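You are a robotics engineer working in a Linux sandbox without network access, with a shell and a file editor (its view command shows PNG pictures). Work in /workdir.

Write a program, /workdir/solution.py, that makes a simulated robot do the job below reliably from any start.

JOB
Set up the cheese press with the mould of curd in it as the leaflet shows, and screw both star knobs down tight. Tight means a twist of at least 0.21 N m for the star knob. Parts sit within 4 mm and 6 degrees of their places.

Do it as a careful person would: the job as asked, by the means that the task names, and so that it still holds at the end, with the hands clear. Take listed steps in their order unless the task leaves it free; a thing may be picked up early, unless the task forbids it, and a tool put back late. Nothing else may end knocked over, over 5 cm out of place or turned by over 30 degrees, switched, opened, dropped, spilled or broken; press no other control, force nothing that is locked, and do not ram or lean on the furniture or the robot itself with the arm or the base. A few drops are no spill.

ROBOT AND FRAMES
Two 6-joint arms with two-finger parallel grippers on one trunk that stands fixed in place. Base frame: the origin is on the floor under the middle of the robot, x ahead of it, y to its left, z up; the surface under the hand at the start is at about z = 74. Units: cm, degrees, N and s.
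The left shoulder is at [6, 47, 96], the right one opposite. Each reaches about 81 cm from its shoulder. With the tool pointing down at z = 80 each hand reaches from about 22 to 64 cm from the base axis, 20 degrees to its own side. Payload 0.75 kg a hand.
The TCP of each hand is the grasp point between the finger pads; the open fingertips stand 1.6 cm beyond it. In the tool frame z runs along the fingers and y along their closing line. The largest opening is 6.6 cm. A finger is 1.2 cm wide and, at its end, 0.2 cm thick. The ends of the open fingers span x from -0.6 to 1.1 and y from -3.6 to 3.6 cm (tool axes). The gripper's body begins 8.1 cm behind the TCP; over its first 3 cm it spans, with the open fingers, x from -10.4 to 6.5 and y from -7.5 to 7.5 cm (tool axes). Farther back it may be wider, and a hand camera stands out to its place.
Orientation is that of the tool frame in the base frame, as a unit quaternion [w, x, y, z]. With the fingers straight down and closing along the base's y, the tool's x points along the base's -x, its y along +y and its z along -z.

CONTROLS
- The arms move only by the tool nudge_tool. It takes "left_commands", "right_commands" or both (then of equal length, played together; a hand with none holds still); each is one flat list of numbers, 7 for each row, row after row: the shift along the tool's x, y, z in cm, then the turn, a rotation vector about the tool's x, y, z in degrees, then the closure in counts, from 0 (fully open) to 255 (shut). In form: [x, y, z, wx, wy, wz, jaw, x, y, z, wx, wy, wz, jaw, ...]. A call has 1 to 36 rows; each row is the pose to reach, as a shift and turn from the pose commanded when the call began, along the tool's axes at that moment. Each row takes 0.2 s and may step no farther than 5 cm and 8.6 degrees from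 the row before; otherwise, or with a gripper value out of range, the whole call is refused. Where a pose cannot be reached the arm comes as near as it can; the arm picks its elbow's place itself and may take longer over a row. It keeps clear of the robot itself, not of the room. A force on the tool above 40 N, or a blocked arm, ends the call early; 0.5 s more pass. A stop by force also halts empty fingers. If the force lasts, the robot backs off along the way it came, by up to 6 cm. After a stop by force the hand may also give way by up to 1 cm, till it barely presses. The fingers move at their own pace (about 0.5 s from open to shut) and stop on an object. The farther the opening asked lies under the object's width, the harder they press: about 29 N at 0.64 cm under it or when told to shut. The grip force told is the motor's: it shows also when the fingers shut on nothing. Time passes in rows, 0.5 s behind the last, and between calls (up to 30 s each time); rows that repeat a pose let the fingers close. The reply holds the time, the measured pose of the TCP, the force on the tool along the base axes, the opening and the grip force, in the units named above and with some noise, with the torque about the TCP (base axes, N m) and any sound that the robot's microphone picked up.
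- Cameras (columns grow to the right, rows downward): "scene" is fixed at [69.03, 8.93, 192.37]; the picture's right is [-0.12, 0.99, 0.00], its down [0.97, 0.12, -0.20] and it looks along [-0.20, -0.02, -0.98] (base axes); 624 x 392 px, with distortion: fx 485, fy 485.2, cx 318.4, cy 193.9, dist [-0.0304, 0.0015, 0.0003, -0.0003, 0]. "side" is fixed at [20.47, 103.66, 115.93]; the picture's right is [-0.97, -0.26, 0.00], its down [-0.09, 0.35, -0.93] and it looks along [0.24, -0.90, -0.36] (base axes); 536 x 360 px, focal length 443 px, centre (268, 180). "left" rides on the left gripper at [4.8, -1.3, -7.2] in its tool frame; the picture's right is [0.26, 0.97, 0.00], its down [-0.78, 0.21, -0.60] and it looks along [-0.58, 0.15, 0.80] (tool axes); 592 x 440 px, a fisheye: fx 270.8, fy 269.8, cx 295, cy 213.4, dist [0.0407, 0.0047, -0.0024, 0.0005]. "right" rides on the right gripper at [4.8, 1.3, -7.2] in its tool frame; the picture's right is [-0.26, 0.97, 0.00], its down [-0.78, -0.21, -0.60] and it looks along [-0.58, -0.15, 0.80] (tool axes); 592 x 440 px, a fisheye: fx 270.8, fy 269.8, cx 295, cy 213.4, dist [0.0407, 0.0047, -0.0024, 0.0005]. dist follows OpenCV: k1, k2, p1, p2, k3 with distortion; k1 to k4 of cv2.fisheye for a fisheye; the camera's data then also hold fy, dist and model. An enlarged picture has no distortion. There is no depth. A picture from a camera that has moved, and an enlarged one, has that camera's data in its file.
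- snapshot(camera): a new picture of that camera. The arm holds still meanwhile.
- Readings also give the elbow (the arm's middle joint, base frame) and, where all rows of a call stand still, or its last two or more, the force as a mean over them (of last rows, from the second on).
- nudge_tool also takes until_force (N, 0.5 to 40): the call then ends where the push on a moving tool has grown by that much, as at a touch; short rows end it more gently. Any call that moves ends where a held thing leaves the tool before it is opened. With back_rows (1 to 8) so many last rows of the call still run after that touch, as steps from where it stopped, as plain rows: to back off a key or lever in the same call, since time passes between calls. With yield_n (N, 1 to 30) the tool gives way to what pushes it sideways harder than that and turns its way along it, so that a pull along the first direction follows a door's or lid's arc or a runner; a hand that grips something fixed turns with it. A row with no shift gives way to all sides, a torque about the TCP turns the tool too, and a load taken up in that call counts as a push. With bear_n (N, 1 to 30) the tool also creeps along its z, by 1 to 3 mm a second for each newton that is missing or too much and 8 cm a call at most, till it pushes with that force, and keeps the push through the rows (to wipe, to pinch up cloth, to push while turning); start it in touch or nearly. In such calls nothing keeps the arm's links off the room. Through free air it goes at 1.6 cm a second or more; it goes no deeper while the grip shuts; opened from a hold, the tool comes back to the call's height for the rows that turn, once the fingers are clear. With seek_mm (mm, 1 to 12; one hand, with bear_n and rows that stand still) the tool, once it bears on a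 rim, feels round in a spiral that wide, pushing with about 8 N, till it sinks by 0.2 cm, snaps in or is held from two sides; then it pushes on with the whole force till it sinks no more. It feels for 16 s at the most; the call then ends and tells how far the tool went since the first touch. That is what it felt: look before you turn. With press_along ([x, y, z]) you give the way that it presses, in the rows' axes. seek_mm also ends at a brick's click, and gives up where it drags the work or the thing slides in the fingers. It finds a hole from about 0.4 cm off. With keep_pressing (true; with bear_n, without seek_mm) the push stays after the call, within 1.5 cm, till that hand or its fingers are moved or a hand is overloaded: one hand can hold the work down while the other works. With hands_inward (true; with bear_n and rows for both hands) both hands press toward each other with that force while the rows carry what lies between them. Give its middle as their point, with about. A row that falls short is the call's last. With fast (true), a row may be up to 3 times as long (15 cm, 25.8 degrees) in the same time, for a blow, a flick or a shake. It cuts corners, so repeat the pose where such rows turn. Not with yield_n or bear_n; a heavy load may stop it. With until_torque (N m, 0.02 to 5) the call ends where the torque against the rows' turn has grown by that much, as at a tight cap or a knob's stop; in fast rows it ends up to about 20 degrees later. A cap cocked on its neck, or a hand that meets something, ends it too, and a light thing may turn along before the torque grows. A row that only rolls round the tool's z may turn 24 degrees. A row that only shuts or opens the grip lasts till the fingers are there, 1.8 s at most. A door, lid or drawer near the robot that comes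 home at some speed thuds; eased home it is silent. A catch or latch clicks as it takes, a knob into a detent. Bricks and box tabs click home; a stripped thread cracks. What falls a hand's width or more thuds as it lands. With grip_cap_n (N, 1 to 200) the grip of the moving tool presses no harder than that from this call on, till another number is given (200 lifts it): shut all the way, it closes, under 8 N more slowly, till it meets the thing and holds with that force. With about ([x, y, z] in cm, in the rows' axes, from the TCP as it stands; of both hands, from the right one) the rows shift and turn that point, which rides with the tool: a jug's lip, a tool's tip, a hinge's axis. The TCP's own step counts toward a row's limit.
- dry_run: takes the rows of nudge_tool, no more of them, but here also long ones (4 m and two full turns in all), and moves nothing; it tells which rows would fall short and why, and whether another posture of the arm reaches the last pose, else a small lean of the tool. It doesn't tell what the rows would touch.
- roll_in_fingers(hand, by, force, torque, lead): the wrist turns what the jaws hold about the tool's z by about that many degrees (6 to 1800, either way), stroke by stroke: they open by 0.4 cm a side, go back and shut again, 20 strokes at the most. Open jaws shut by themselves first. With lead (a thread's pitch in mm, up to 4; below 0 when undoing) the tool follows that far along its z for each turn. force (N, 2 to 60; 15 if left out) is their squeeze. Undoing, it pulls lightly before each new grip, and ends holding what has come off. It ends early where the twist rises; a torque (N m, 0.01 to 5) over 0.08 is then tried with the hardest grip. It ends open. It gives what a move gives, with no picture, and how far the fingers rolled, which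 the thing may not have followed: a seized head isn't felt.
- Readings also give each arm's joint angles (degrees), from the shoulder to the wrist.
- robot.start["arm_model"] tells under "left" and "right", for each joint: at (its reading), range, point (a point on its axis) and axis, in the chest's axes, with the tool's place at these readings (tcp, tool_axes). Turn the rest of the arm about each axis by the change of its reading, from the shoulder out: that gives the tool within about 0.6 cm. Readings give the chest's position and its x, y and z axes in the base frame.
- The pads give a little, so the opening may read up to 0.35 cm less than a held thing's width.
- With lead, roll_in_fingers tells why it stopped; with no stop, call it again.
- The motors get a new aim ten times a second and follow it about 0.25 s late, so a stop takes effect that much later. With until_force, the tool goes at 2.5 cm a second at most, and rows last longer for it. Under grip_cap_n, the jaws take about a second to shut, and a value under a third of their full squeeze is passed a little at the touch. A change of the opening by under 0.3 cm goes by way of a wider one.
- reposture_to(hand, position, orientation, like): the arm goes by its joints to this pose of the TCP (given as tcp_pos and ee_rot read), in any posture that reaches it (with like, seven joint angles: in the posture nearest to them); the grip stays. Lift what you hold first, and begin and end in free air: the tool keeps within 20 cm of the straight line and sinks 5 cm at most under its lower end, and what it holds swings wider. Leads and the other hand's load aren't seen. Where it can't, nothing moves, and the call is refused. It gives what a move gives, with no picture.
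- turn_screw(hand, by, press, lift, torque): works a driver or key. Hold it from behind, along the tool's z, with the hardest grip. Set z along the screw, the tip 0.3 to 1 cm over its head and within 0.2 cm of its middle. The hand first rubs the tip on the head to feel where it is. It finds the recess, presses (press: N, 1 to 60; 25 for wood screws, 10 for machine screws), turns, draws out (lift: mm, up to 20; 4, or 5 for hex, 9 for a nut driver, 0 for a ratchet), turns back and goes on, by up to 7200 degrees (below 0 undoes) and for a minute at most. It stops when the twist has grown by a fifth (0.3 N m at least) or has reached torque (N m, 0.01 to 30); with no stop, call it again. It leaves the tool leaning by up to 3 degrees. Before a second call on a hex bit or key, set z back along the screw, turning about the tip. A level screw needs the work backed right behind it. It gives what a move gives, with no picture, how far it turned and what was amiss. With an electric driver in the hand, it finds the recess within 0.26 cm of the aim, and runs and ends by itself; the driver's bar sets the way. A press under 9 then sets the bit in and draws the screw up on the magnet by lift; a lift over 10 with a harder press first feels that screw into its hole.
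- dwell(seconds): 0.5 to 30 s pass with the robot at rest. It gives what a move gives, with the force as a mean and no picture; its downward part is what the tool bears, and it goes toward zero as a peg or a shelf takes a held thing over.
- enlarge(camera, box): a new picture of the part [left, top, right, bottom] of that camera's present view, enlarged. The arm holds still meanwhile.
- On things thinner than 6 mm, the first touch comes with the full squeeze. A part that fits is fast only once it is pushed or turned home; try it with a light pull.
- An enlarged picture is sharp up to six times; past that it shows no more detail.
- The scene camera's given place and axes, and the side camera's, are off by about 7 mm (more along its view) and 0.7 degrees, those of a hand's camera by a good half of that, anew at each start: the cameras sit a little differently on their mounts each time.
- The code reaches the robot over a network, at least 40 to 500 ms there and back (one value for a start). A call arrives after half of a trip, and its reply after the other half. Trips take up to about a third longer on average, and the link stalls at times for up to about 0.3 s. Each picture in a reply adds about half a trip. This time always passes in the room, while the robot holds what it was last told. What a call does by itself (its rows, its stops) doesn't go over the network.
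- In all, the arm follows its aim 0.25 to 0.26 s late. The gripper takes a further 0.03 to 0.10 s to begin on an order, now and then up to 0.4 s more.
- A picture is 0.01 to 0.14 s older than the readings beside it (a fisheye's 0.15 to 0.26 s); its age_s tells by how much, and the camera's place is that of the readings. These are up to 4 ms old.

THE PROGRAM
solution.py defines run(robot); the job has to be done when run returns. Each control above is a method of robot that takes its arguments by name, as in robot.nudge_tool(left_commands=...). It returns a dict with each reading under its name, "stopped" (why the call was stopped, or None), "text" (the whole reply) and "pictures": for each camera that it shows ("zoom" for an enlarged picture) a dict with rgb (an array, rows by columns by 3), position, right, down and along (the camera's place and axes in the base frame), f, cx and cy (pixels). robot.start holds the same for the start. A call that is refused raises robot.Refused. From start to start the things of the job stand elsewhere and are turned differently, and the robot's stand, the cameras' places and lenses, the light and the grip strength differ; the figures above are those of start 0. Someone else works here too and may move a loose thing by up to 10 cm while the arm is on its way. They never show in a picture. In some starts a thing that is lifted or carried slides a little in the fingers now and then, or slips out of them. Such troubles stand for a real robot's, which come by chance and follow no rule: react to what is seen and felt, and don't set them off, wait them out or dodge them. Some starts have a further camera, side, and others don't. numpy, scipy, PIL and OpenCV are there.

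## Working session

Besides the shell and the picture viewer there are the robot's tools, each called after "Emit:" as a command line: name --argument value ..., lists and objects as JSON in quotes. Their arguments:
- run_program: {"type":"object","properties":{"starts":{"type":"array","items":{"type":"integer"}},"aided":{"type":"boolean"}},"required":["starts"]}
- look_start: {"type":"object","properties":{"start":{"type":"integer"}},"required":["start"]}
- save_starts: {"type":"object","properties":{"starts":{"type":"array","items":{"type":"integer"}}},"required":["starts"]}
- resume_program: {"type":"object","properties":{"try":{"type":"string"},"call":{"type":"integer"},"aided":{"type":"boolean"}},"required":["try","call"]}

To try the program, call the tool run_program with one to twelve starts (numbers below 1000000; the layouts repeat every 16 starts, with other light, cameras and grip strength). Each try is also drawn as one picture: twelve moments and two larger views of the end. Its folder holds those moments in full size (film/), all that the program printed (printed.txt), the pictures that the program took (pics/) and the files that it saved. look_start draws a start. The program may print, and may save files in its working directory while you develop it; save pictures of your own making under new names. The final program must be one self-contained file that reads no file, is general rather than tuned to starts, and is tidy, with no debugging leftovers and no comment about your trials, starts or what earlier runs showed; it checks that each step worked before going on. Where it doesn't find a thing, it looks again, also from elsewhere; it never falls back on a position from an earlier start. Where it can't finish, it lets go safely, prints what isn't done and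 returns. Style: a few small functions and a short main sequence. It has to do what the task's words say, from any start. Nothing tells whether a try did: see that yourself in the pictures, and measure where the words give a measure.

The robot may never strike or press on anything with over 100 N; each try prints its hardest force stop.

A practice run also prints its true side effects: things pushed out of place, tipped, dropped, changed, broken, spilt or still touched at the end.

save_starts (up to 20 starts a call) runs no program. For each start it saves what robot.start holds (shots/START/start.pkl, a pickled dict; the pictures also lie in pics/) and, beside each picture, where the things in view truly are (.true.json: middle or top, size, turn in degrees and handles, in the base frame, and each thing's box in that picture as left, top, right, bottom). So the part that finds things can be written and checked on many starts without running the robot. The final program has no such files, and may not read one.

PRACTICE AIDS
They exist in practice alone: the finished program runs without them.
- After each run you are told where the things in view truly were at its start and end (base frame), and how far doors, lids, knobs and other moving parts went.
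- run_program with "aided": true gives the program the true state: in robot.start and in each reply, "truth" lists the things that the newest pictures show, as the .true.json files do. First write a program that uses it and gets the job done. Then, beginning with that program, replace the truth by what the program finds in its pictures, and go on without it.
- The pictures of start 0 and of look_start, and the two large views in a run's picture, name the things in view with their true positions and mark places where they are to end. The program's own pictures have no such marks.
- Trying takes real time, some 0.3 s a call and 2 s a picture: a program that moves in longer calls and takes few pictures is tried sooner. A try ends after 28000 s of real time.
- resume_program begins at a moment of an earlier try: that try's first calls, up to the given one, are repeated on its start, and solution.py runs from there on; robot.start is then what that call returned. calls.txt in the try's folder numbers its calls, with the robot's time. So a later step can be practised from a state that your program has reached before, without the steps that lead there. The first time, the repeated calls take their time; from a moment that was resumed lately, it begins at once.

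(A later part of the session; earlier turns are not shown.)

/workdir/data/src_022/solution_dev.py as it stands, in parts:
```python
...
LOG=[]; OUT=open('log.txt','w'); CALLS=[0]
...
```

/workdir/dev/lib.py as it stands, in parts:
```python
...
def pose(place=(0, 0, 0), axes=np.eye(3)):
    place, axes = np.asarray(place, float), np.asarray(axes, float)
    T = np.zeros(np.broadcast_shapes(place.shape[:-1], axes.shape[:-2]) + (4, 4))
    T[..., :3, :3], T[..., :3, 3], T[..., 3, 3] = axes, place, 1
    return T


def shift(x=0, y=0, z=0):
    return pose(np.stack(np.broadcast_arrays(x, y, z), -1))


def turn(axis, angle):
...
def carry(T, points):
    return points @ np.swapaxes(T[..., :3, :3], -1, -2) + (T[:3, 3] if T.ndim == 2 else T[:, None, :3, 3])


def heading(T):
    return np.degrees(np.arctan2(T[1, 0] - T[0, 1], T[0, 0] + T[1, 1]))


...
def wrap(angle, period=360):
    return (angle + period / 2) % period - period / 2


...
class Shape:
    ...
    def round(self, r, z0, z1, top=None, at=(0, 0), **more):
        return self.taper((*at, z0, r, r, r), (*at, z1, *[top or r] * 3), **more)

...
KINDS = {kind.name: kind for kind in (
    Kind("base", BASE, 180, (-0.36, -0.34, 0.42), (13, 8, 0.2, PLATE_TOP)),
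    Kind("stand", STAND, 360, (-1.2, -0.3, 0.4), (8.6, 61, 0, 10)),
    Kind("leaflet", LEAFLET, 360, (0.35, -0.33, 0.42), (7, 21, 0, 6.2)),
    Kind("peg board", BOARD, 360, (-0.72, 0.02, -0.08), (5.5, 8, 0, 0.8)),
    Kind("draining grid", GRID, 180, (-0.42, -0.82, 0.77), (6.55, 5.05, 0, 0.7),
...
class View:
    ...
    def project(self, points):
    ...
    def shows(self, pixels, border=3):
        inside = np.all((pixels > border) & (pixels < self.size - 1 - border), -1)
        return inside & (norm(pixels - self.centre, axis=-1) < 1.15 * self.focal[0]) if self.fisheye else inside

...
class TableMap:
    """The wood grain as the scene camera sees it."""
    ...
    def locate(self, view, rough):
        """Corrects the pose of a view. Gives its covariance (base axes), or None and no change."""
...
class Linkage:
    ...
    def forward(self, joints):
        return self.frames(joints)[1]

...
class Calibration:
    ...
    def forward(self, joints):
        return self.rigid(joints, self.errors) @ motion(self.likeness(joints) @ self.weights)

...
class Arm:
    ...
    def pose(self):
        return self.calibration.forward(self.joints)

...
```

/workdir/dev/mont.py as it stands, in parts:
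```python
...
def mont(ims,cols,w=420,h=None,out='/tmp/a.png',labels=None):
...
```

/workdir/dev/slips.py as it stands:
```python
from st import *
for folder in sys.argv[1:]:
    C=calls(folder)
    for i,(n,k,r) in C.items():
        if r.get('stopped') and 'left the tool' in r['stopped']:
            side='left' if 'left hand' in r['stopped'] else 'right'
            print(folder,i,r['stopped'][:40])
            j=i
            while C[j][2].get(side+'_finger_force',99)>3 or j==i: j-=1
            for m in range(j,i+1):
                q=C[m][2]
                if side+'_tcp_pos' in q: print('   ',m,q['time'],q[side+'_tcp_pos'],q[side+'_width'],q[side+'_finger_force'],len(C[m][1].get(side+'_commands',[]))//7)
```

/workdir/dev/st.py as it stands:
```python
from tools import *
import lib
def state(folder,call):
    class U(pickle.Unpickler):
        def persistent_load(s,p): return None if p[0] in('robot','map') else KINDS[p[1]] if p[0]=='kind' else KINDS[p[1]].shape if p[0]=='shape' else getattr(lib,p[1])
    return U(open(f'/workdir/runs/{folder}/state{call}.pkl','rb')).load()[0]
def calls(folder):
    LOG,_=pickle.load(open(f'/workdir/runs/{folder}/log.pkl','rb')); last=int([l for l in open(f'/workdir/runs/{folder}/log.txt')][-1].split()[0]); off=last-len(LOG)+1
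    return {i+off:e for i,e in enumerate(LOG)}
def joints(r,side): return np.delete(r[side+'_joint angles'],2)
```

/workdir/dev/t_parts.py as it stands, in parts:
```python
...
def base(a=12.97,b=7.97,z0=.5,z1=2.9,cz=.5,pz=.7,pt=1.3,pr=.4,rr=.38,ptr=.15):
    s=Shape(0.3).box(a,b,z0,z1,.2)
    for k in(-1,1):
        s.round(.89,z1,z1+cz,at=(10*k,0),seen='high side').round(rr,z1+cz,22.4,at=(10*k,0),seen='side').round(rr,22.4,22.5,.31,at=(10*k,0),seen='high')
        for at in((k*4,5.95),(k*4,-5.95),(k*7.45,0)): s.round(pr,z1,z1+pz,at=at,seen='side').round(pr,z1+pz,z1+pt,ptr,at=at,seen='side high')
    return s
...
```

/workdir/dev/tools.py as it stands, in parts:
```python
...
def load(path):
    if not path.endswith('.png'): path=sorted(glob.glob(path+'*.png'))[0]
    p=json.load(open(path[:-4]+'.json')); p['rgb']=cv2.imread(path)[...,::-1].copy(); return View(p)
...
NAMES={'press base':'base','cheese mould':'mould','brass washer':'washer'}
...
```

```bash
cd /tmp/bash_jobs.1000/39e198f17f4e && ls && cat rc stdout; ps aux | grep -E "t_search|python" | grep -v grep | head; free -m; ls -la /tmp/search*.pkl; ls /workdir/data/fallen/*/pics | head -30
```

```text
pid
rc
stderr
stdout
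waiter
0
 1746 10713 84662 solution.py
3
time [ 9.  12.7]
base 2.17 2.36 2.50 | 
leaflet 1.87 1.95 2.24 | 
peg board 2.04 2.11 2.30 | 
draining grid 2.04 2.23 2.39 | 
follower 1.92 2.14 2.50 | 
whey pan 1.98 2.05 2.28 | sv1:2.09/0.7
cross bar 1.70 2.31 2.49 | 022_start46:1.70/0.3
    false scene >1.2: 31 of 46 022_start46/0:1.66[87.2 14.8 74. ] 022_start35/0:1.59[32.3  2.2 74. ] 018_start11/0:1.45[27.1 20.1 74. ] 021_start13/0:1.44[32.1  1.6 74. ]
    false hand >1.2: 47 of 197 021_start14/2:1.57[78.6 38.7 74. ] 022_start32/5:1.55[29.5 40.7 74. ] 021_start15/2:1.52[83.2 34.5 74. ] 021_start14/4:1.48[60.9 26.8 74. ]
mould 1.93 1.96 2.06 | 
pressing block 1.61 2.17 2.44 | 017_start0:1.67/0.1 018_start0:1.66/0.1 sv0:1.61/0.1 sv12:1.67/0.1 sv3:2.45/0.8
    false scene >1.2: 0 of 46 022_start46/0:1.15[87.9 12.  74. ] 022_start33/0:1.13[ 25.6 -28.3  74. ] sv11/0:1.12[23.4 -8.6 74. ] 022_start35/0:1.10[ 27.7 -34.7  74. ]
    false hand >1.2: 1 of 197 021_start12/6:1.64[ 74.8 -18.7  74. ] 022_start40/5:1.19[68.2 16.6 74. ] 018_start11/5:1.16[26.  41.7 74. ] 019_start8/2:1.14[20.7 17.6 74. ]
star knob 2.06 2.30 2.47 | 
    false scene >1.2: 7 of 46 sv9/0:1.34[ 21.7 -60.7  74. ] 021_start9/0:1.32[ 21.8 -60.6  74. ] 021_start12/0:1.31[ 71.8 -26.8  74. ] 018_start11/0:1.29[ 15.8 -23.9  74. ]
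    false hand >1.2: 23 of 197 022_start40/4:1.61[ 22.4 -32.   74. ] 021_start12/5:1.49[ 77.4 -26.6  74. ] 022_start35/1:1.42[50.6 -1.7 74. ] 022_start40/5:1.42[ 22.3 -19.2  74. ]
washer 2.36 2.45 2.52 | 
    false scene >1.2: 0 of 46 017_start0/0:0.00None 018_start0/0:0.00None 018_start2/0:0.00None 019_start2/0:0.00None
    false hand >1.2: 0 of 197 017_start0/1:0.00None 017_start0/2:0.00None 017_start0/3:0.00None 017_start0/4:0.00None
spring 1.63 1.98 2.18 | sv2:1.63/0.3
    false scene >1.2: 9 of 46 021_start14/0:1.96[82.4 37.1 74. ] 022_start46/0:1.44[88.5 13.5 74. ] 021_start12/0:1.40[77.7 -0.9 74. ] 021_start10/0:1.40[22.2 29.5 74. ]
    false hand >1.2: 15 of 197 020_start8/2:1.62[ 22.6 -53.2  74. ] 022_start32/2:1.59[ 27.6 -49.   74. ] 019_start8/2:1.58[ 22.7 -52.9  74. ] 022_start40/2:1.53[ 23.5 -55.2  74. ]
               total        used        free      shared  buff/cache   available
Mem:            3984         275        3783          13          99        3709
Swap:              0           0           0
-rw-r--r-- 1 agent agent 62631 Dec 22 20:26 /tmp/search0.pkl
-rw-r--r-- 1 agent agent 60052 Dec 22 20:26 /tmp/search1.pkl
/workdir/data/fallen/023_start0/pics:
345_zoom.json
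345_zoom.png
346_zoom.json
346_zoom.png
347_zoom.json
347_zoom.png
348_zoom.json
348_zoom.png
349_zoom.json
349_zoom.png
350_zoom.json
350_zoom.png
353_right.json
353_right.png
356_right.json
356_right.png
359_right.json
359_right.png

/workdir/data/fallen/023_start1/pics:
353_zoom.json
353_zoom.png
354_zoom.json
354_zoom.png
355_zoom.json
355_zoom.png
356_zoom.json
356_zoom.png
357_zoom.json
```

Emit:
run_program --starts '[51,54]' --aided false

```text
start 51: the program ran to its end; ended at 1351 s after 802 calls; force stops 0; side effects: none; picture: runs/024_start51/film.png
truly, at the start (base frame, cm): press base middle [41.0, -11.6, 85.2], turned -168.0 degrees; whey pan middle [38.4, 17.1, 75.2], turned 75.0 degrees; draining grid middle [69.1, 17.0, 76.1], turned -68.0 degrees; cheese mould middle [42.7, -28.7, 77.6], turned -177.0 degrees; follower middle [31.3, -31.2, 76.0], turned 88.0 degrees; pressing block middle [62.4, -56.8, 76.8], turned 2.0 degrees; cross bar middle [51.9, 31.0, 75.0], turned -3.0 degrees; spring middle [60.8, -4.6, 75.6], turned -53.0 degrees; brass washer middle [62.0, -42.0, 76.0], turned -90.0 degrees; spring middle [47.1, -51.4, 75.6], turned 90.0 degrees; brass washer middle [57.0, -42.0, 76.0], turned -90.0 degrees; star knob middle [65.6, -20.5, 75.1], turned -115.0 degrees; star knob middle [58.3, -29.5, 75.1], turned -176.0 degrees; peg board middle [59.5, -42.5, 75.2], turned 180.0 degrees
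truly, at the end (base frame, cm): press base middle [41.0, -11.6, 85.2], turned -168.0 degrees; whey pan middle [41.0, -11.7, 78.3], turned -168.0 degrees; draining grid middle [41.1, -11.7, 79.5], turned -168.0 degrees; cheese mould middle [41.0, -11.5, 81.8], turned -150.0 degrees; follower middle [41.0, -11.5, 85.2], turned 99.0 degrees; pressing block middle [41.0, -11.4, 86.8], turned 58.0 degrees; cross bar middle [41.0, -11.5, 90.6], turned 12.0 degrees; spring middle [50.8, -9.5, 93.2], turned -114.0 degrees; spring middle [31.2, -13.6, 93.2], turned 143.0 degrees; brass washer middle [31.2, -13.6, 95.1], turned -54.0 degrees; star knob middle [50.8, -9.5, 96.4], turned -162.0 degrees; star knob middle [31.2, -13.7, 96.5], turned -106.0 degrees; folded green t-shirt middle [46.2, 75.5, 77.1], turned -89.0 degrees; folded green t-shirt middle [46.5, 75.9, 75.0], turned -91.0 degrees
The press is set up and both star knobs are tight.

start 54: the program ran to its end; ended at 1374 s after 806 calls; force stops 0; side effects: none; picture: runs/024_start54/film.png
truly, at the start (base frame, cm): press base middle [41.7, -7.6, 85.2], turned -18.0 degrees; whey pan middle [39.1, 13.5, 75.2], turned -100.0 degrees; draining grid middle [55.7, 14.0, 76.1], turned -108.0 degrees; cheese mould middle [37.8, -28.7, 77.6], turned -53.0 degrees; follower middle [30.9, -40.6, 76.0], turned -80.0 degrees; pressing block middle [50.1, -24.7, 76.8], turned -124.0 degrees; cross bar middle [47.1, 31.9, 75.0], turned 171.0 degrees; spring middle [41.9, -41.4, 75.6], turned 126.0 degrees; brass washer middle [56.7, -44.8, 76.0], turned -90.0 degrees; spring middle [59.2, -25.8, 75.6], turned 39.0 degrees; brass washer middle [51.7, -44.8, 76.0], turned -90.0 degrees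; star knob middle [77.3, -47.1, 75.1], turned -141.0 degrees; star knob middle [68.4, -28.0, 75.1], turned 41.0 degrees; peg board middle [54.2, -45.3, 75.2], turned -180.0 degrees
truly, at the end (base frame, cm): press base middle [41.7, -7.6, 85.2], turned -18.0 degrees; whey pan middle [41.6, -7.6, 78.3], turned 162.0 degrees; draining grid middle [41.7, -7.7, 79.5], turned 162.0 degrees; cheese mould middle [41.8, -7.6, 81.8], turned -27.0 degrees; follower middle [41.9, -7.6, 85.2], turned -52.0 degrees; pressing block middle [41.9, -7.6, 86.8], turned -97.0 degrees; cross bar middle [41.7, -7.7, 90.6], turned -18.0 degrees; spring middle [51.2, -10.8, 93.2], turned -177.0 degrees; brass washer middle [51.2, -10.8, 95.1], turned -57.0 degrees; spring middle [32.1, -4.7, 93.2], turned 79.0 degrees; brass washer middle [32.1, -4.7, 95.0], turned -38.0 degrees; star knob middle [51.2, -10.7, 96.4], turned -77.0 degrees; star knob middle [32.2, -4.6, 96.4], turned -26.0 degrees; folded green t-shirt middle [41.2, 75.5, 77.1], turned -89.0 degrees; folded green t-shirt middle [41.5, 75.9, 75.0], turned -91.0 degrees; gingerbread ridge middle [41.7, -100.0, 77.1], turned -90.0 degrees
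The press is set up and both star knobs are tight.
```

View /workdir/runs/024_start51/film.png

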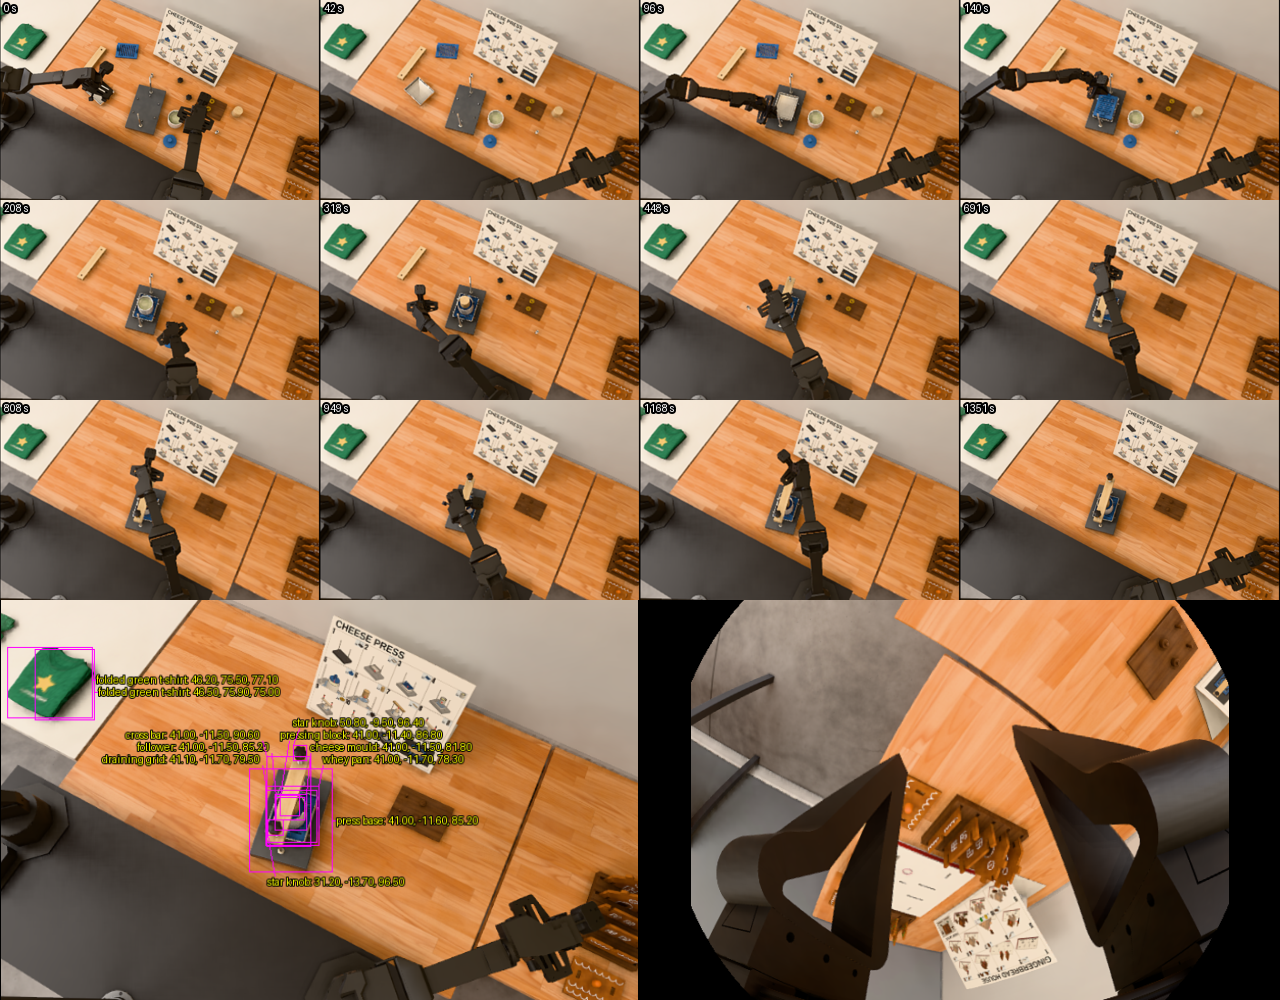

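```bash
cd /workdir; cp -r src data/src_024; cp solution.py data/solution_024.py; ls runs/024_start51 runs/024_start51/film
```

```text
runs/024_start51:
calls.txt
film
film.png
pics
printed.txt
solution.py

runs/024_start51/film:
00_0s.png
01_42s.png
02_96s.png
03_140s.png
04_208s.png
05_318s.png
06_448s.png
07_691s.png
08_808s.png
09_949s.png
10_1168s.png
11_1351s.png
```

```bash
cd /workdir/dev; cat > fset.py <<'E'
"""fallen set: yields name, room (state at 'dropped'), tiles, hand views, truths"""
from st import *
import lib
num=lambda p:int(p.split('/')[-1].split('_')[0])
def fallen(only=None):
    for d in sorted(glob.glob('/workdir/data/fallen/*')):
        n=d.split('/')[-1]
        if only and n.split('start')[1] not in only: continue
        call=max(int(p.split('state')[1][:-4]) for p in glob.glob(d+'/state*.pkl'))
        room=state('../data/fallen/'+n,call); LOG,_=pickle.load(open(d+'/log.pkl','rb'))
        m=TableMap.__new__(TableMap); m.grain=np.float32(np.load(d+'/map.npy')); room.map=m
        P=sorted(glob.glob(d+'/pics/*.png'),key=num); tiles=[load(p) for p in P[:6]]
        fix=room.scene.pose@inv(room.scene.told)
        for v in tiles: v.pose=fix@v.told
        arm=room.arms[1]; H=[]
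        for p,(nm,k,r) in zip(P[6:],[e for e in LOG if e[0]=='snapshot'][-3:]):
            v=load(p); v.pose=arm.calibration.forward(joints(r,'right'))@arm.mount; m.locate(v,False); H.append(v)
        T={}
        for nm,k,r in LOG[-16:]:
            for t in r.get('truth',[]): T[(t['name'],round(t['centre'][0]/2),round(t['centre'][1]/2))]=t
        b=[t for t in T.values() if t['name']=='press base'][0]
        B=shift(*b['centre'][:2],74)@turn('z',b['yaw']); B=min((B,B@turn('z',180)),key=lambda A:abs(wrap(heading(A)-heading(room.base.pose))))
        to=room.base.pose@inv(B)
        for t in T.values(): t['at']=carry(to,np.array(t['centre'],float)); t['kind']=NAMES.get(t['name'],t['name'])
        yield n,room,tiles,H,list(T.values())
if __name__=='__main__':
    ims=[];labs=[]
    for n,room,tiles,H,T in fallen():
        for t in T:
            if t['kind'] in KINDS and 3<t.get('tilt',0)<170:
                best=max(tiles,key=lambda v:np.min([*v.project(t['at']),*(v.size-v.project(t['at']))]))
                for v in [best]+H:
                    c=v.project(t['at']); r=int(max(t['size'])*1.0*v.focal[0]/norm(t['at']-v.pose[:3,3]))+3
                    ims.append(cv2.getRectSubPix(v.rgb[...,::-1].copy(),(2*r,2*r),tuple(map(float,c))) if v.shows(c) else np.zeros((9,9,3),np.uint8)); labs.append(n[9:]+' '+t['kind'][-5:])
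                print(n,t)
    mont(ims,8,190,190,labels=labs)
E
python3 fset.py | cut -c1-250
```

```text
Traceback (most recent call last):
  File "/workdir/dev/fset.py", line 28, in <module>
    for n,room,tiles,H,T in fallen():
                            ~~~~~~^^
  File "/workdir/dev/fset.py", line 17, in fallen
    v=load(p); v.pose=arm.calibration.forward(joints(r,'right'))@arm.mount; m.locate(v,False); H.append(v)
                                              ~~~~~~^^^^^^^^^^^
  File "/workdir/dev/st.py", line 10, in joints
    def joints(r,side): return np.delete(r[side+'_joint angles'],2)
                                         ~^^^^^^^^^^^^^^^^^^^^^^
KeyError: 'right_joint angles'
```

View /tmp/a.png

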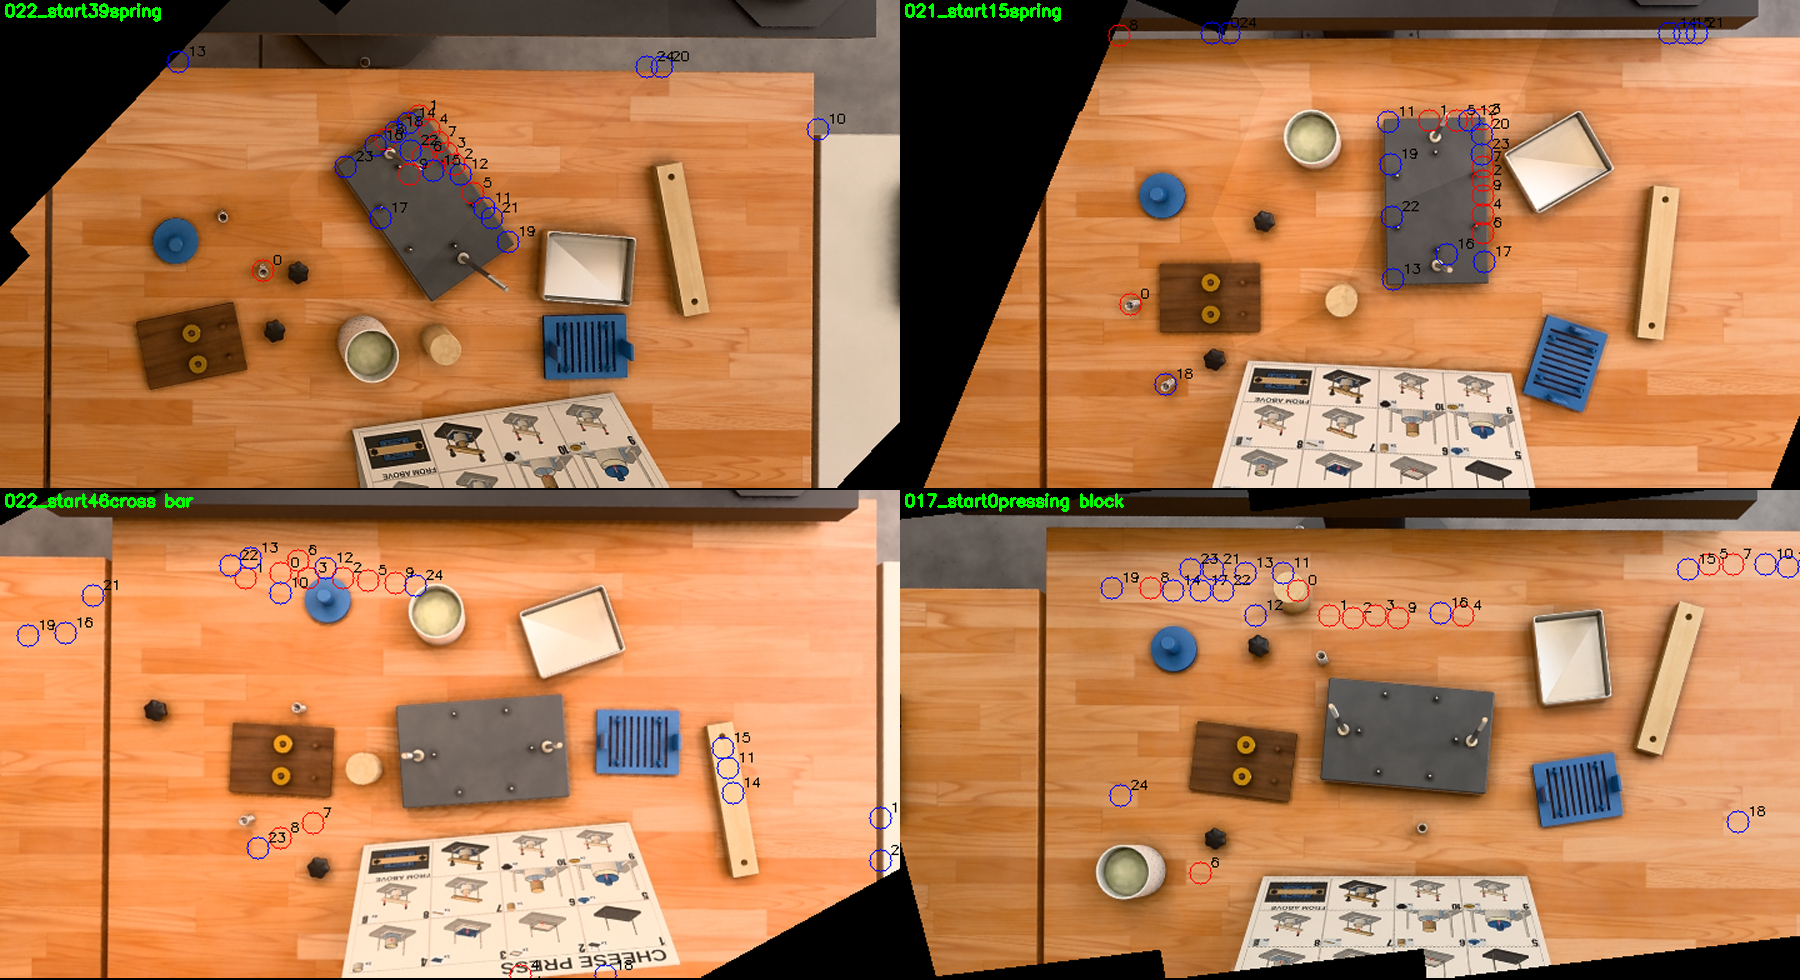

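```bash
cd /workdir/dev; sed -i "s/for p,(nm,k,r) in zip(P\[6:\],\[e for e in LOG if e\[0\]=='snapshot'\]\[-3:\]):/for p,(nm,k,r) in zip(P[6:],[LOG[i-1] for i,e in enumerate(LOG) if e[0]=='snapshot'][-3:]):/" fset.py; python3 fset.py | cut -c1-250
```

```text
023_start0 {'name': 'pressing block', 'centre': [26.7, -13.8, 76.4], 'size': [4.8, 4.8, 5.6], 'yaw': -31.0, 'tilt': 90, 'foot_top_z': [73.6, 79.2], 'at': array([ 27.197, -12.625,  76.4  ]), 'kind': 'pressing block'}
023_start0 {'name': 'spring', 'centre': [37.9, -6.3, 74.7], 'size': [1.6, 1.6, 3.2], 'yaw': 135.0, 'tilt': 90, 'foot_top_z': [73.7, 75.8], 'at': array([38.388, -5.112, 74.7  ]), 'kind': 'spring'}
023_start0 {'name': 'brass washer', 'centre': [53.0, -16.3, 76.4], 'size': [2.8, 2.8, 0.5], 'yaw': -95.0, 'tilt': 24, 'foot_top_z': [75.4, 77.3], 'at': array([ 53.5  , -15.094,  76.4  ]), 'kind': 'washer'}
023_start1 {'name': 'pressing block', 'centre': [60.1, -40.2, 77.2], 'size': [4.8, 4.8, 5.6], 'yaw': -100.0, 'tilt': 88, 'foot_top_z': [74.1, 80.2], 'at': array([ 58.354, -40.844,  77.2  ]), 'kind': 'pressing block'}
023_start1 {'name': 'brass washer', 'centre': [59.3, -35.1, 76.0], 'size': [2.8, 2.8, 0.5], 'yaw': -81.0, 'tilt': 52, 'foot_top_z': [74.4, 77.6], 'at': array([ 57.626, -35.734,  76.   ]), 'kind': 'washer'}
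023_start10 {'name': 'pressing block', 'centre': [44.6, -40.6, 76.4], 'size': [4.8, 4.8, 5.6], 'yaw': 119.0, 'tilt': 90, 'foot_top_z': [73.0, 79.8], 'at': array([ 43.058, -41.017,  76.4  ]), 'kind': 'pressing block'}
023_start10 {'name': 'star knob', 'centre': [75.0, -30.8, 75.4], 'size': [3.3, 3.3, 2.3], 'yaw': 69.0, 'tilt': 57, 'foot_top_z': [73.0, 77.7], 'at': array([ 73.439, -31.159,  75.4  ]), 'kind': 'star knob'}
023_start2 {'name': 'pressing block', 'centre': [36.9, -15.0, 76.4], 'size': [4.8, 4.8, 5.6], 'yaw': -117.0, 'tilt': 90, 'foot_top_z': [73.3, 79.5], 'at': array([ 36.42 , -15.305,  76.4  ]), 'kind': 'pressing block'}
023_start2 {'name': 'spring', 'centre': [75.2, -40.6, 74.7], 'size': [1.6, 1.6, 3.2], 'yaw': 90.0, 'tilt': 90, 'foot_top_z': [73.7, 75.8], 'at': array([ 74.724, -40.898,  74.7  ]), 'kind': 'spring'}
023_start4 {'name': 'spring', 'centre': [58.9, -24.0, 74.7], 'size': [1.6, 1.6, 3.2], 'yaw': 96.0, 'tilt': 90, 'foot_top_z': [73.7, 75.8], 'at': array([ 59.244, -24.547,  74.7  ]), 'kind': 'spring'}
023_start6 {'name': 'pressing block', 'centre': [47.4, -30.5, 76.4], 'size': [4.8, 4.8, 5.6], 'yaw': 113.0, 'tilt': 90, 'foot_top_z': [73.0, 79.8], 'at': array([ 47.85 , -30.089,  76.4  ]), 'kind': 'pressing block'}
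023_start6 {'name': 'star knob', 'centre': [73.9, -37.7, 75.4], 'size': [3.3, 3.3, 2.3], 'yaw': 53.0, 'tilt': 57, 'foot_top_z': [73.0, 77.7], 'at': array([ 74.444, -36.934,  75.4  ]), 'kind': 'star knob'}
```

View /tmp/a.png

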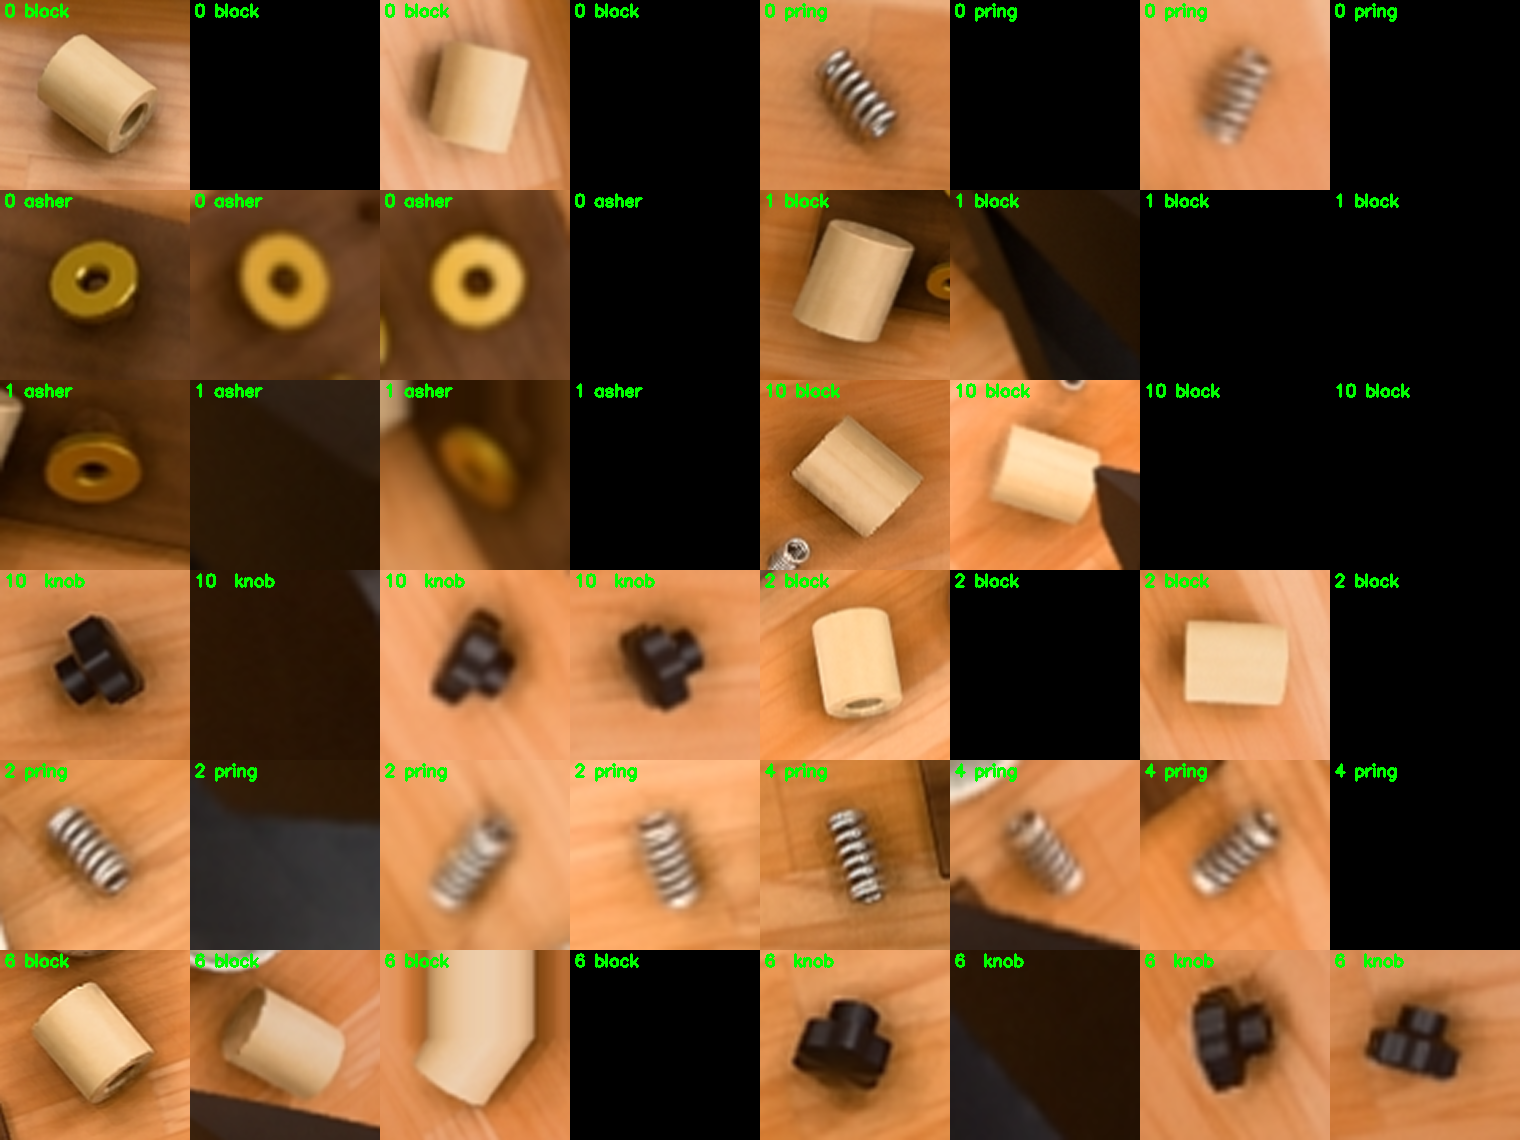

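```bash
cd /workdir/dev; python3 slips.py 018_start5 020_start5 021_start14 022_start34 | cut -c1-120; for r in 018_start5 020_start5 021_start14 022_start34; do echo == $r; grep -E "PLAN|STOPPED|TROUBLE|TEXT|survey" ../runs/$r/log.txt | grep -B2 -A4 "left the tool" | cut -c1-420; done
```

```text
018_start5 159 stopped in row 17 (right hand): the held
    43 73.5 [31.03, -45.93, 77.09] 4.68 0.1 2
    44 75.1 [31.03, -45.91, 77.09] 3.15 20.4 2
    45 76.7 [30.68, -45.88, 82.83] 3.15 20.2 5
    46 77.7 [30.71, -45.87, 82.85] 3.15 19.8 2
    49 84.9 [53.92, -10.53, 101.18] 3.15 19.9 30
    50 85.8 [53.93, -10.51, 101.19] 3.15 20.3 2
    53 87.7 [53.98, -10.57, 100.0] 3.15 20.1 3
    54 88.7 [53.98, -10.58, 100.02] 3.15 20.4 2
    58 90.4 [54.14, -10.74, 100.09] 3.15 19.6 2
    59 91.4 [54.13, -10.76, 100.14] 3.15 19.6 2
    60 92.3 [54.18, -10.73, 100.26] 3.15 20.0 2
    61 93.3 [54.03, -10.52, 100.3] 3.15 19.9 2
    62 95.1 [54.17, -10.43, 99.17] 3.15 20.2 6
    63 96.9 [54.14, -10.48, 99.97] 3.15 20.1 6
    64 97.8 [54.13, -10.49, 100.0] 3.15 20.0 2
    65 98.8 [54.15, -10.47, 100.02] 3.15 20.2 2
    66 99.8 [54.14, -10.48, 100.05] 3.15 20.4 2
    67 100.8 [54.11, -10.49, 100.09] 3.15 19.4 2
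    68 101.7 [54.17, -10.57, 100.11] 3.15 19.9 2
    69 102.7 [54.17, -10.58, 100.15] 3.15 19.7 2
    70 103.7 [54.15, -10.58, 100.17] 3.15 19.9 2
    71 104.7 [54.15, -10.59, 100.21] 3.15 20.3 2
    72 106.4 [54.27, -10.52, 99.09] 3.18 19.6 6
    73 108.2 [54.34, -10.59, 99.74] 3.19 20.7 6
    74 109.2 [54.21, -10.64, 100.11] 3.19 20.5 2
    75 110.2 [53.94, -10.69, 100.17] 3.19 20.2 2
    76 111.1 [53.94, -10.68, 100.18] 3.19 20.3 2
    77 112.9 [54.09, -10.69, 98.73] 3.19 19.4 6
    78 114.7 [53.95, -10.66, 99.41] 3.18 20.2 6
    79 115.8 [54.05, -10.48, 100.52] 3.18 19.9 2
    80 116.7 [54.08, -10.45, 100.55] 3.18 20.5 2
    81 117.7 [54.2, -10.42, 100.82] 3.18 19.7 2
    82 118.7 [54.24, -10.48, 100.9] 3.18 20.3 2
    83 119.7 [54.25, -10.51, 100.91] 3.18 20.4 2
    84 120.6 [54.26, -10.53, 100.91] 3.18 19.9 2
    85 121.6 [54.25, -10.56, 100.8] 3.18 19.5 2
    86 122.6 [54.24, -10.57, 100.78] 3.18 20.0 2
    87 124.5 [54.45, -10.4, 99.16] 3.19 20.8 6
    88 126.2 [54.42, -10.42, 99.74] 3.18 20.5 6
    89 127.2 [54.03, -10.7, 100.09] 3.18 20.0 2
    90 128.2 [54.03, -10.7, 100.11] 3.18 19.7 2
    91 129.2 [53.89, -10.79, 100.05] 3.18 20.1 2
    92 130.1 [53.85, -10.74, 100.07] 3.18 19.7 2
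    93 131.1 [53.84, -10.76, 100.11] 3.18 20.2 2
    94 132.1 [53.91, -10.68, 100.43] 3.18 19.9 2
    95 133.1 [53.92, -10.69, 100.47] 3.18 20.0 2
    96 134.0 [53.92, -10.69, 100.5] 3.18 20.3 2
    97 135.8 [54.1, -10.68, 98.72] 3.18 20.3 6
    98 137.6 [54.01, -10.74, 99.06] 3.18 20.4 6
    99 139.4 [53.92, -10.79, 99.67] 3.18 19.7 6
    100 140.3 [54.24, -10.57, 101.14] 3.18 20.4 2
    101 141.3 [54.26, -10.55, 101.33] 3.18 20.5 2
    102 142.3 [54.34, -10.51, 101.65] 3.18 20.6 2
    103 143.2 [54.34, -10.51, 101.68] 3.18 20.3 2
    104 145.0 [54.57, -10.3, 99.15] 3.18 19.7 6
    105 146.8 [54.5, -10.3, 100.05] 3.18 20.0 6
    106 147.8 [53.91, -10.72, 100.18] 3.18 20.3 2
    107 148.8 [53.86, -10.79, 100.22] 3.18 20.0 2
    108 150.5 [54.08, -10.7, 98.73] 3.18 19.7 6
    109 152.3 [53.96, -10.78, 99.45] 3.18 19.6 6
    110 153.3 [53.95, -10.76, 99.84] 3.18 20.2 2
    111 154.3 [54.08, -10.65, 100.5] 3.18 20.5 2
    112 155.2 [53.96, -10.47, 100.52] 3.18 20.1 2
    113 156.2 [53.96, -10.47, 100.55] 3.18 20.1 2
    114 157.2 [53.99, -10.46, 100.58] 3.18 20.4 2
    115 158.2 [53.99, -10.47, 100.6] 3.18 20.0 2
    116 159.1 [54.05, -10.56, 100.62] 3.18 20.3 2
    117 160.1 [54.04, -10.57, 100.62] 3.18 20.1 2
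    118 161.9 [54.1, -10.67, 98.69] 3.18 20.2 6
    119 163.7 [54.02, -10.74, 99.82] 3.18 20.4 6
    120 164.7 [54.12, -10.65, 100.37] 3.18 20.2 2
    121 166.5 [54.27, -10.51, 99.01] 3.18 20.1 6
    122 168.3 [54.23, -10.72, 99.72] 3.18 19.7 6
    123 169.3 [54.08, -10.52, 99.89] 3.18 20.8 2
    124 170.3 [54.04, -10.48, 99.91] 3.18 20.1 2
    125 172.0 [54.14, -10.65, 98.7] 3.18 20.5 6
    126 173.8 [54.13, -10.67, 99.63] 3.18 19.9 6
    127 174.8 [54.09, -10.67, 99.7] 3.18 20.1 2
    128 175.8 [54.17, -10.72, 99.76] 3.18 20.0 2
    129 176.7 [54.17, -10.74, 99.82] 3.18 19.6 2
    130 178.5 [54.27, -10.62, 98.97] 3.18 19.5 6
    131 180.3 [54.3, -10.81, 100.04] 3.18 19.9 6
    132 181.3 [54.21, -10.7, 100.04] 3.18 20.1 2
    133 182.2 [54.15, -10.63, 100.05] 3.18 19.8 2
    134 184.0 [54.19, -10.63, 98.65] 3.18 20.1 6
    135 185.8 [54.14, -10.65, 98.66] 3.18 20.1 6
    136 187.6 [54.1, -10.65, 98.69] 3.18 19.9 6
    137 189.3 [54.08, -10.66, 98.71] 3.18 19.9 6
    138 191.1 [54.08, -10.66, 98.71] 3.18 19.2 6
    139 192.9 [54.07, -10.66, 98.72] 3.18 19.9 6
    140 194.7 [54.06, -10.67, 98.73] 3.19 19.0 6
    141 196.4 [54.05, -10.67, 98.74] 3.19 19.5 6
    142 198.2 [54.06, -10.72, 98.75] 3.19 20.3 6
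    143 200.0 [54.05, -10.72, 98.76] 3.19 20.0 6
    144 201.8 [54.15, -10.68, 98.69] 3.19 20.6 6
    145 203.5 [54.13, -10.71, 98.67] 3.19 20.4 6
    146 205.3 [54.12, -10.71, 98.69] 3.19 19.5 6
    147 207.1 [54.11, -10.74, 98.71] 3.19 19.5 6
    148 208.9 [54.1, -10.76, 98.71] 3.19 19.8 6
    149 210.7 [54.11, -10.77, 98.69] 3.19 20.1 6
    150 212.4 [54.13, -10.77, 98.68] 3.19 20.1 6
    151 214.2 [54.12, -10.78, 98.7] 3.19 19.7 6
    152 216.0 [54.14, -10.8, 98.71] 3.19 19.5 6
    153 217.8 [54.14, -10.84, 98.71] 3.19 19.8 6
    154 219.6 [54.21, -10.83, 98.7] 3.19 20.0 6
    155 221.3 [54.18, -10.88, 98.68] 3.19 19.9 6
    156 222.3 [54.18, -10.88, 98.68] 3.19 19.8 2
    159 227.2 [48.3, -28.1, 94.93] 0.0 13.6 29
020_start5 165 stopped in row 1 (right hand): the held 
    162 262.4 [39.89, -39.73, 77.92] 3.77 0.1 2
    163 263.6 [39.9, -39.81, 77.89] 2.08 20.0 2
    164 265.2 [39.85, -39.79, 83.81] 0.01 16.2 5
    165 265.9 [39.86, -39.78, 83.84] 0.01 15.7 2
020_start5 286 stopped in row 8 (right hand): the held 
    281 416.4 [29.29, 0.45, 76.28] 5.66 0.1 2
    282 417.6 [29.29, 0.45, 76.33] 3.92 20.0 2
    283 419.1 [29.35, 0.39, 82.15] 3.92 20.2 5
    284 420.1 [29.37, 0.4, 82.2] 3.92 20.0 2
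    286 422.8 [32.49, -2.12, 95.85] 0.0 16.2 16
021_start14 196 stopped in row 5 (left hand): the held t
    194 291.6 [54.31, 42.62, 76.62] 5.59 0.1 2
    195 292.8 [54.41, 42.67, 76.79] 3.95 33.0 2
    196 294.8 [54.48, 42.93, 82.96] 0.0 23.4 5
022_start34 428 stopped in row 4 (right hand): the held 
    426 790.6 [59.78, -42.18, 77.18] 4.4 0.0 4
    427 792.6 [59.98, -42.04, 77.18] 2.6 29.4 2
    428 795.1 [59.85, -42.04, 81.42] 0.0 22.4 4
== 018_start5
 13 survey base(44.4,-12.4,74.0,11) leaf(74.7,-6.9,74.0,-4) boar(55.3,-43.3,74.0,-170) grid(61.7,20.1,74.0,74) foll(40.4,-39.8,74.0,0) pan(44.4,8.9,74.0,40) bar(39.9,30.2,74.0,137) moul(47.9,-28.9,74.0,0) bloc(35.3,-29.0,74.0,0) knob(70.3,-49.5,74.0,52) knob(30.8,-46.0,74.0,-10) wash(57.7,-42.4,75.8,0) wash(52.8,-43.3,75.8,0) spri(67.5,-24.9,74.0,0) spri(70.5,-43.8,74.0,0)
 33 PLAN star knob right 25.0 [ 54.17 -10.51  96.05]
159 STOPPED nudge_tool stopped in row 17 (right hand): the held thing left the tool; the commanded pose is now the measured one
== 020_start5
126 PLAN mould [ 47.88 -28.89  74.  ] right lean 0.0 cost 0.63 grip [-3.91 -0.68  7.35] to [ 44.33 -12.32  78.3 ]
153 PLAN follower [ 40.42 -39.75  74.  ] right lean 0.0 cost 1.42 grip [-0.25 -0.25  3.8 ] to [ 44.33 -12.32  83.3 ]
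165 STOPPED nudge_tool stopped in row 1 (right hand): the held thing left the tool; the commanded pose is now the measured one
166 TROUBLE the follower is not in the fingers
174 survey base(44.3,-12.3,74.0,11) grid(44.3,-12.3,77.5,11) pan(44.4,-12.4,77.1,11) moul(44.3,-12.3,78.3,26) leaf(74.7,-6.9,74.0,-4) boar(55.2,-43.3,74.0,-170) foll(40.5,-39.8,74.0,0) bar(39.9,30.2,74.0,137) bloc(35.3,-29.0,74.0,0) knob(70.3,-49.5,74.0,52) knob(30.8,-46.0,74.0,-9) wash(57.7,-42.4,75.8,0) wash(52.8,-43.3,75.8,0) spri(67.5,-25.0,74.0,0) spri(70.4,-43.7,74.0,0)
174 PLAN follower [ 40.5 -39.8  74. ] right lean 0.0 cost 1.41 grip [-0.25 -0.25  3.8 ] to [ 44.33 -12.32  83.3 ]
206 PLAN pressing block [ 35.3  -28.95  74.  ] right lean 0.0 cost 1.37 grip [-0.18 -0.3   4.8 ] to [ 44.33 -12.32  84.1 ]
239 PLAN cross bar [39.87 30.22 74.  ] left lean 0.0 cost 1.32 grip [-6.35  0.    2.2 ] to [31.  4. 74.]
269 PLAN cross bar [31.  4. 74.] right lean 0.0 cost 0.89 grip [-3.65  0.    2.2 ] to [ 44.33 -12.32  89.75]
286 STOPPED nudge_tool stopped in row 8 (right hand): the held thing left the tool; the commanded pose is now the measured one
286 TROUBLE the arm met something on its way
294 survey base(44.3,-12.3,74.0,11) grid(44.3,-12.3,77.5,11) pan(44.4,-12.4,77.1,11) moul(44.3,-12.3,78.3,26) foll(44.3,-12.3,83.3,26) bloc(44.3,-12.3,84.1,11) leaf(74.7,-6.9,74.0,-4) boar(55.2,-43.3,74.0,-170) bar(30.6,2.5,74.0,46) knob(70.3,-49.5,74.0,52) knob(30.8,-46.0,74.0,-9) wash(57.7,-42.4,75.8,0) wash(52.8,-43.3,75.8,0) spri(67.5,-25.0,74.0,0) spri(70.5,-43.8,74.0,0)
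294 PLAN cross bar [30.55  2.49 74.  ] right lean 0.0 cost 0.71 grip [0.35 0.   2.2 ] to [ 44.33 -12.32  89.75]
357 PLAN spring [ 70.49 -43.8   74.  ] right lean 25.0 cost 14.54 grip [-0.02  0.    3.07] to [ 34.41 -14.26  91.75]
== 021_start14
152 PLAN pressing block [ 56.7  -13.93  74.  ] right lean 45.0 cost 23.99 grip [-0.67  0.    4.38] to [53.83  4.28 84.1 ]
182 PLAN cross bar [60.94 43.4  74.  ] left lean 20.0 cost 36.53 grip [-6.64  0.    2.03] to [53.83  4.28 89.75]
196 STOPPED nudge_tool stopped in row 5 (left hand): the held thing left the tool; the commanded pose is now the measured one
199 TROUBLE the cross bar is not in the fingers
207 survey base(53.8,4.3,74.0,95) grid(53.8,4.3,77.5,95) foll(53.8,4.3,83.3,94) pan(53.8,4.3,77.1,95) moul(53.7,4.4,78.3,20) bloc(53.8,4.3,84.1,20) leaf(66.8,6.6,74.0,6) boar(55.5,-27.4,74.0,178) bar(60.9,43.5,74.0,11) knob(72.3,-21.1,74.0,20) knob(48.1,-46.8,74.0,12) wash(53.0,-26.8,75.8,0) wash(58.0,-27.0,75.8,0) spri(47.3,-24.6,74.0,0) spri(64.9,-32.4,74.0,0)
207 PLAN cross bar [60.92 43.53 74.  ] left lean 20.0 cost 36.22 grip [-6.64  0.    2.03] to [53.83  4.28 89.75]
272 PLAN spring [ 64.93 -32.38  74.  ] right lean 35.0 cost 18.66 grip [-0.53 -0.53  2.65] to [54.65 -5.7  91.75]
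== 022_start34
388 PLAN washer [ 64.82 -45.25  75.8 ] right lean 10.0 cost 5.79 grip [-0.46 -0.27  1.22] to [ 53.54 -20.48  94.95]
418 PLAN washer [ 59.75 -45.18  75.8 ] right lean 40.0 cost 24.06 grip [-0.49  0.84  0.82] to [53.16 -0.49 94.95]
428 STOPPED nudge_tool stopped in row 4 (right hand): the held thing left the tool; the commanded pose is now the measured one
431 TROUBLE the washer is not in the fingers
440 survey base(53.4,-10.5,74.0,91) grid(53.4,-10.5,77.5,91) foll(53.4,-10.5,83.3,61) pan(53.4,-10.5,77.1,-89) bar(53.4,-10.5,89.8,91) moul(53.4,-10.5,78.3,1) bloc(53.4,-10.5,84.1,-15) wash(53.5,-20.5,95.0,31) spri(53.2,-0.5,91.8,152) spri(53.5,-20.5,91.8,31) leaf(73.1,-15.7,74.0,-1) boar(62.2,-45.5,74.0,179) knob(60.5,-33.4,74.0,-3) knob(46.1,-28.0,74.0,-1) wash(59.7,-45.1,75.8,0)
440 PLAN washer [ 59.7  -45.07  75.8 ] right lean 40.0 cost 24.4 grip [-0.84  0.49  0.82] to [53.16 -0.49 94.95]
471 PLAN star knob [ 60.51 -33.4   74.  ] right lean 15.0 cost 8.42 grip [0.08 0.   2.66] to [ 53.54 -20.48  96.05]
```

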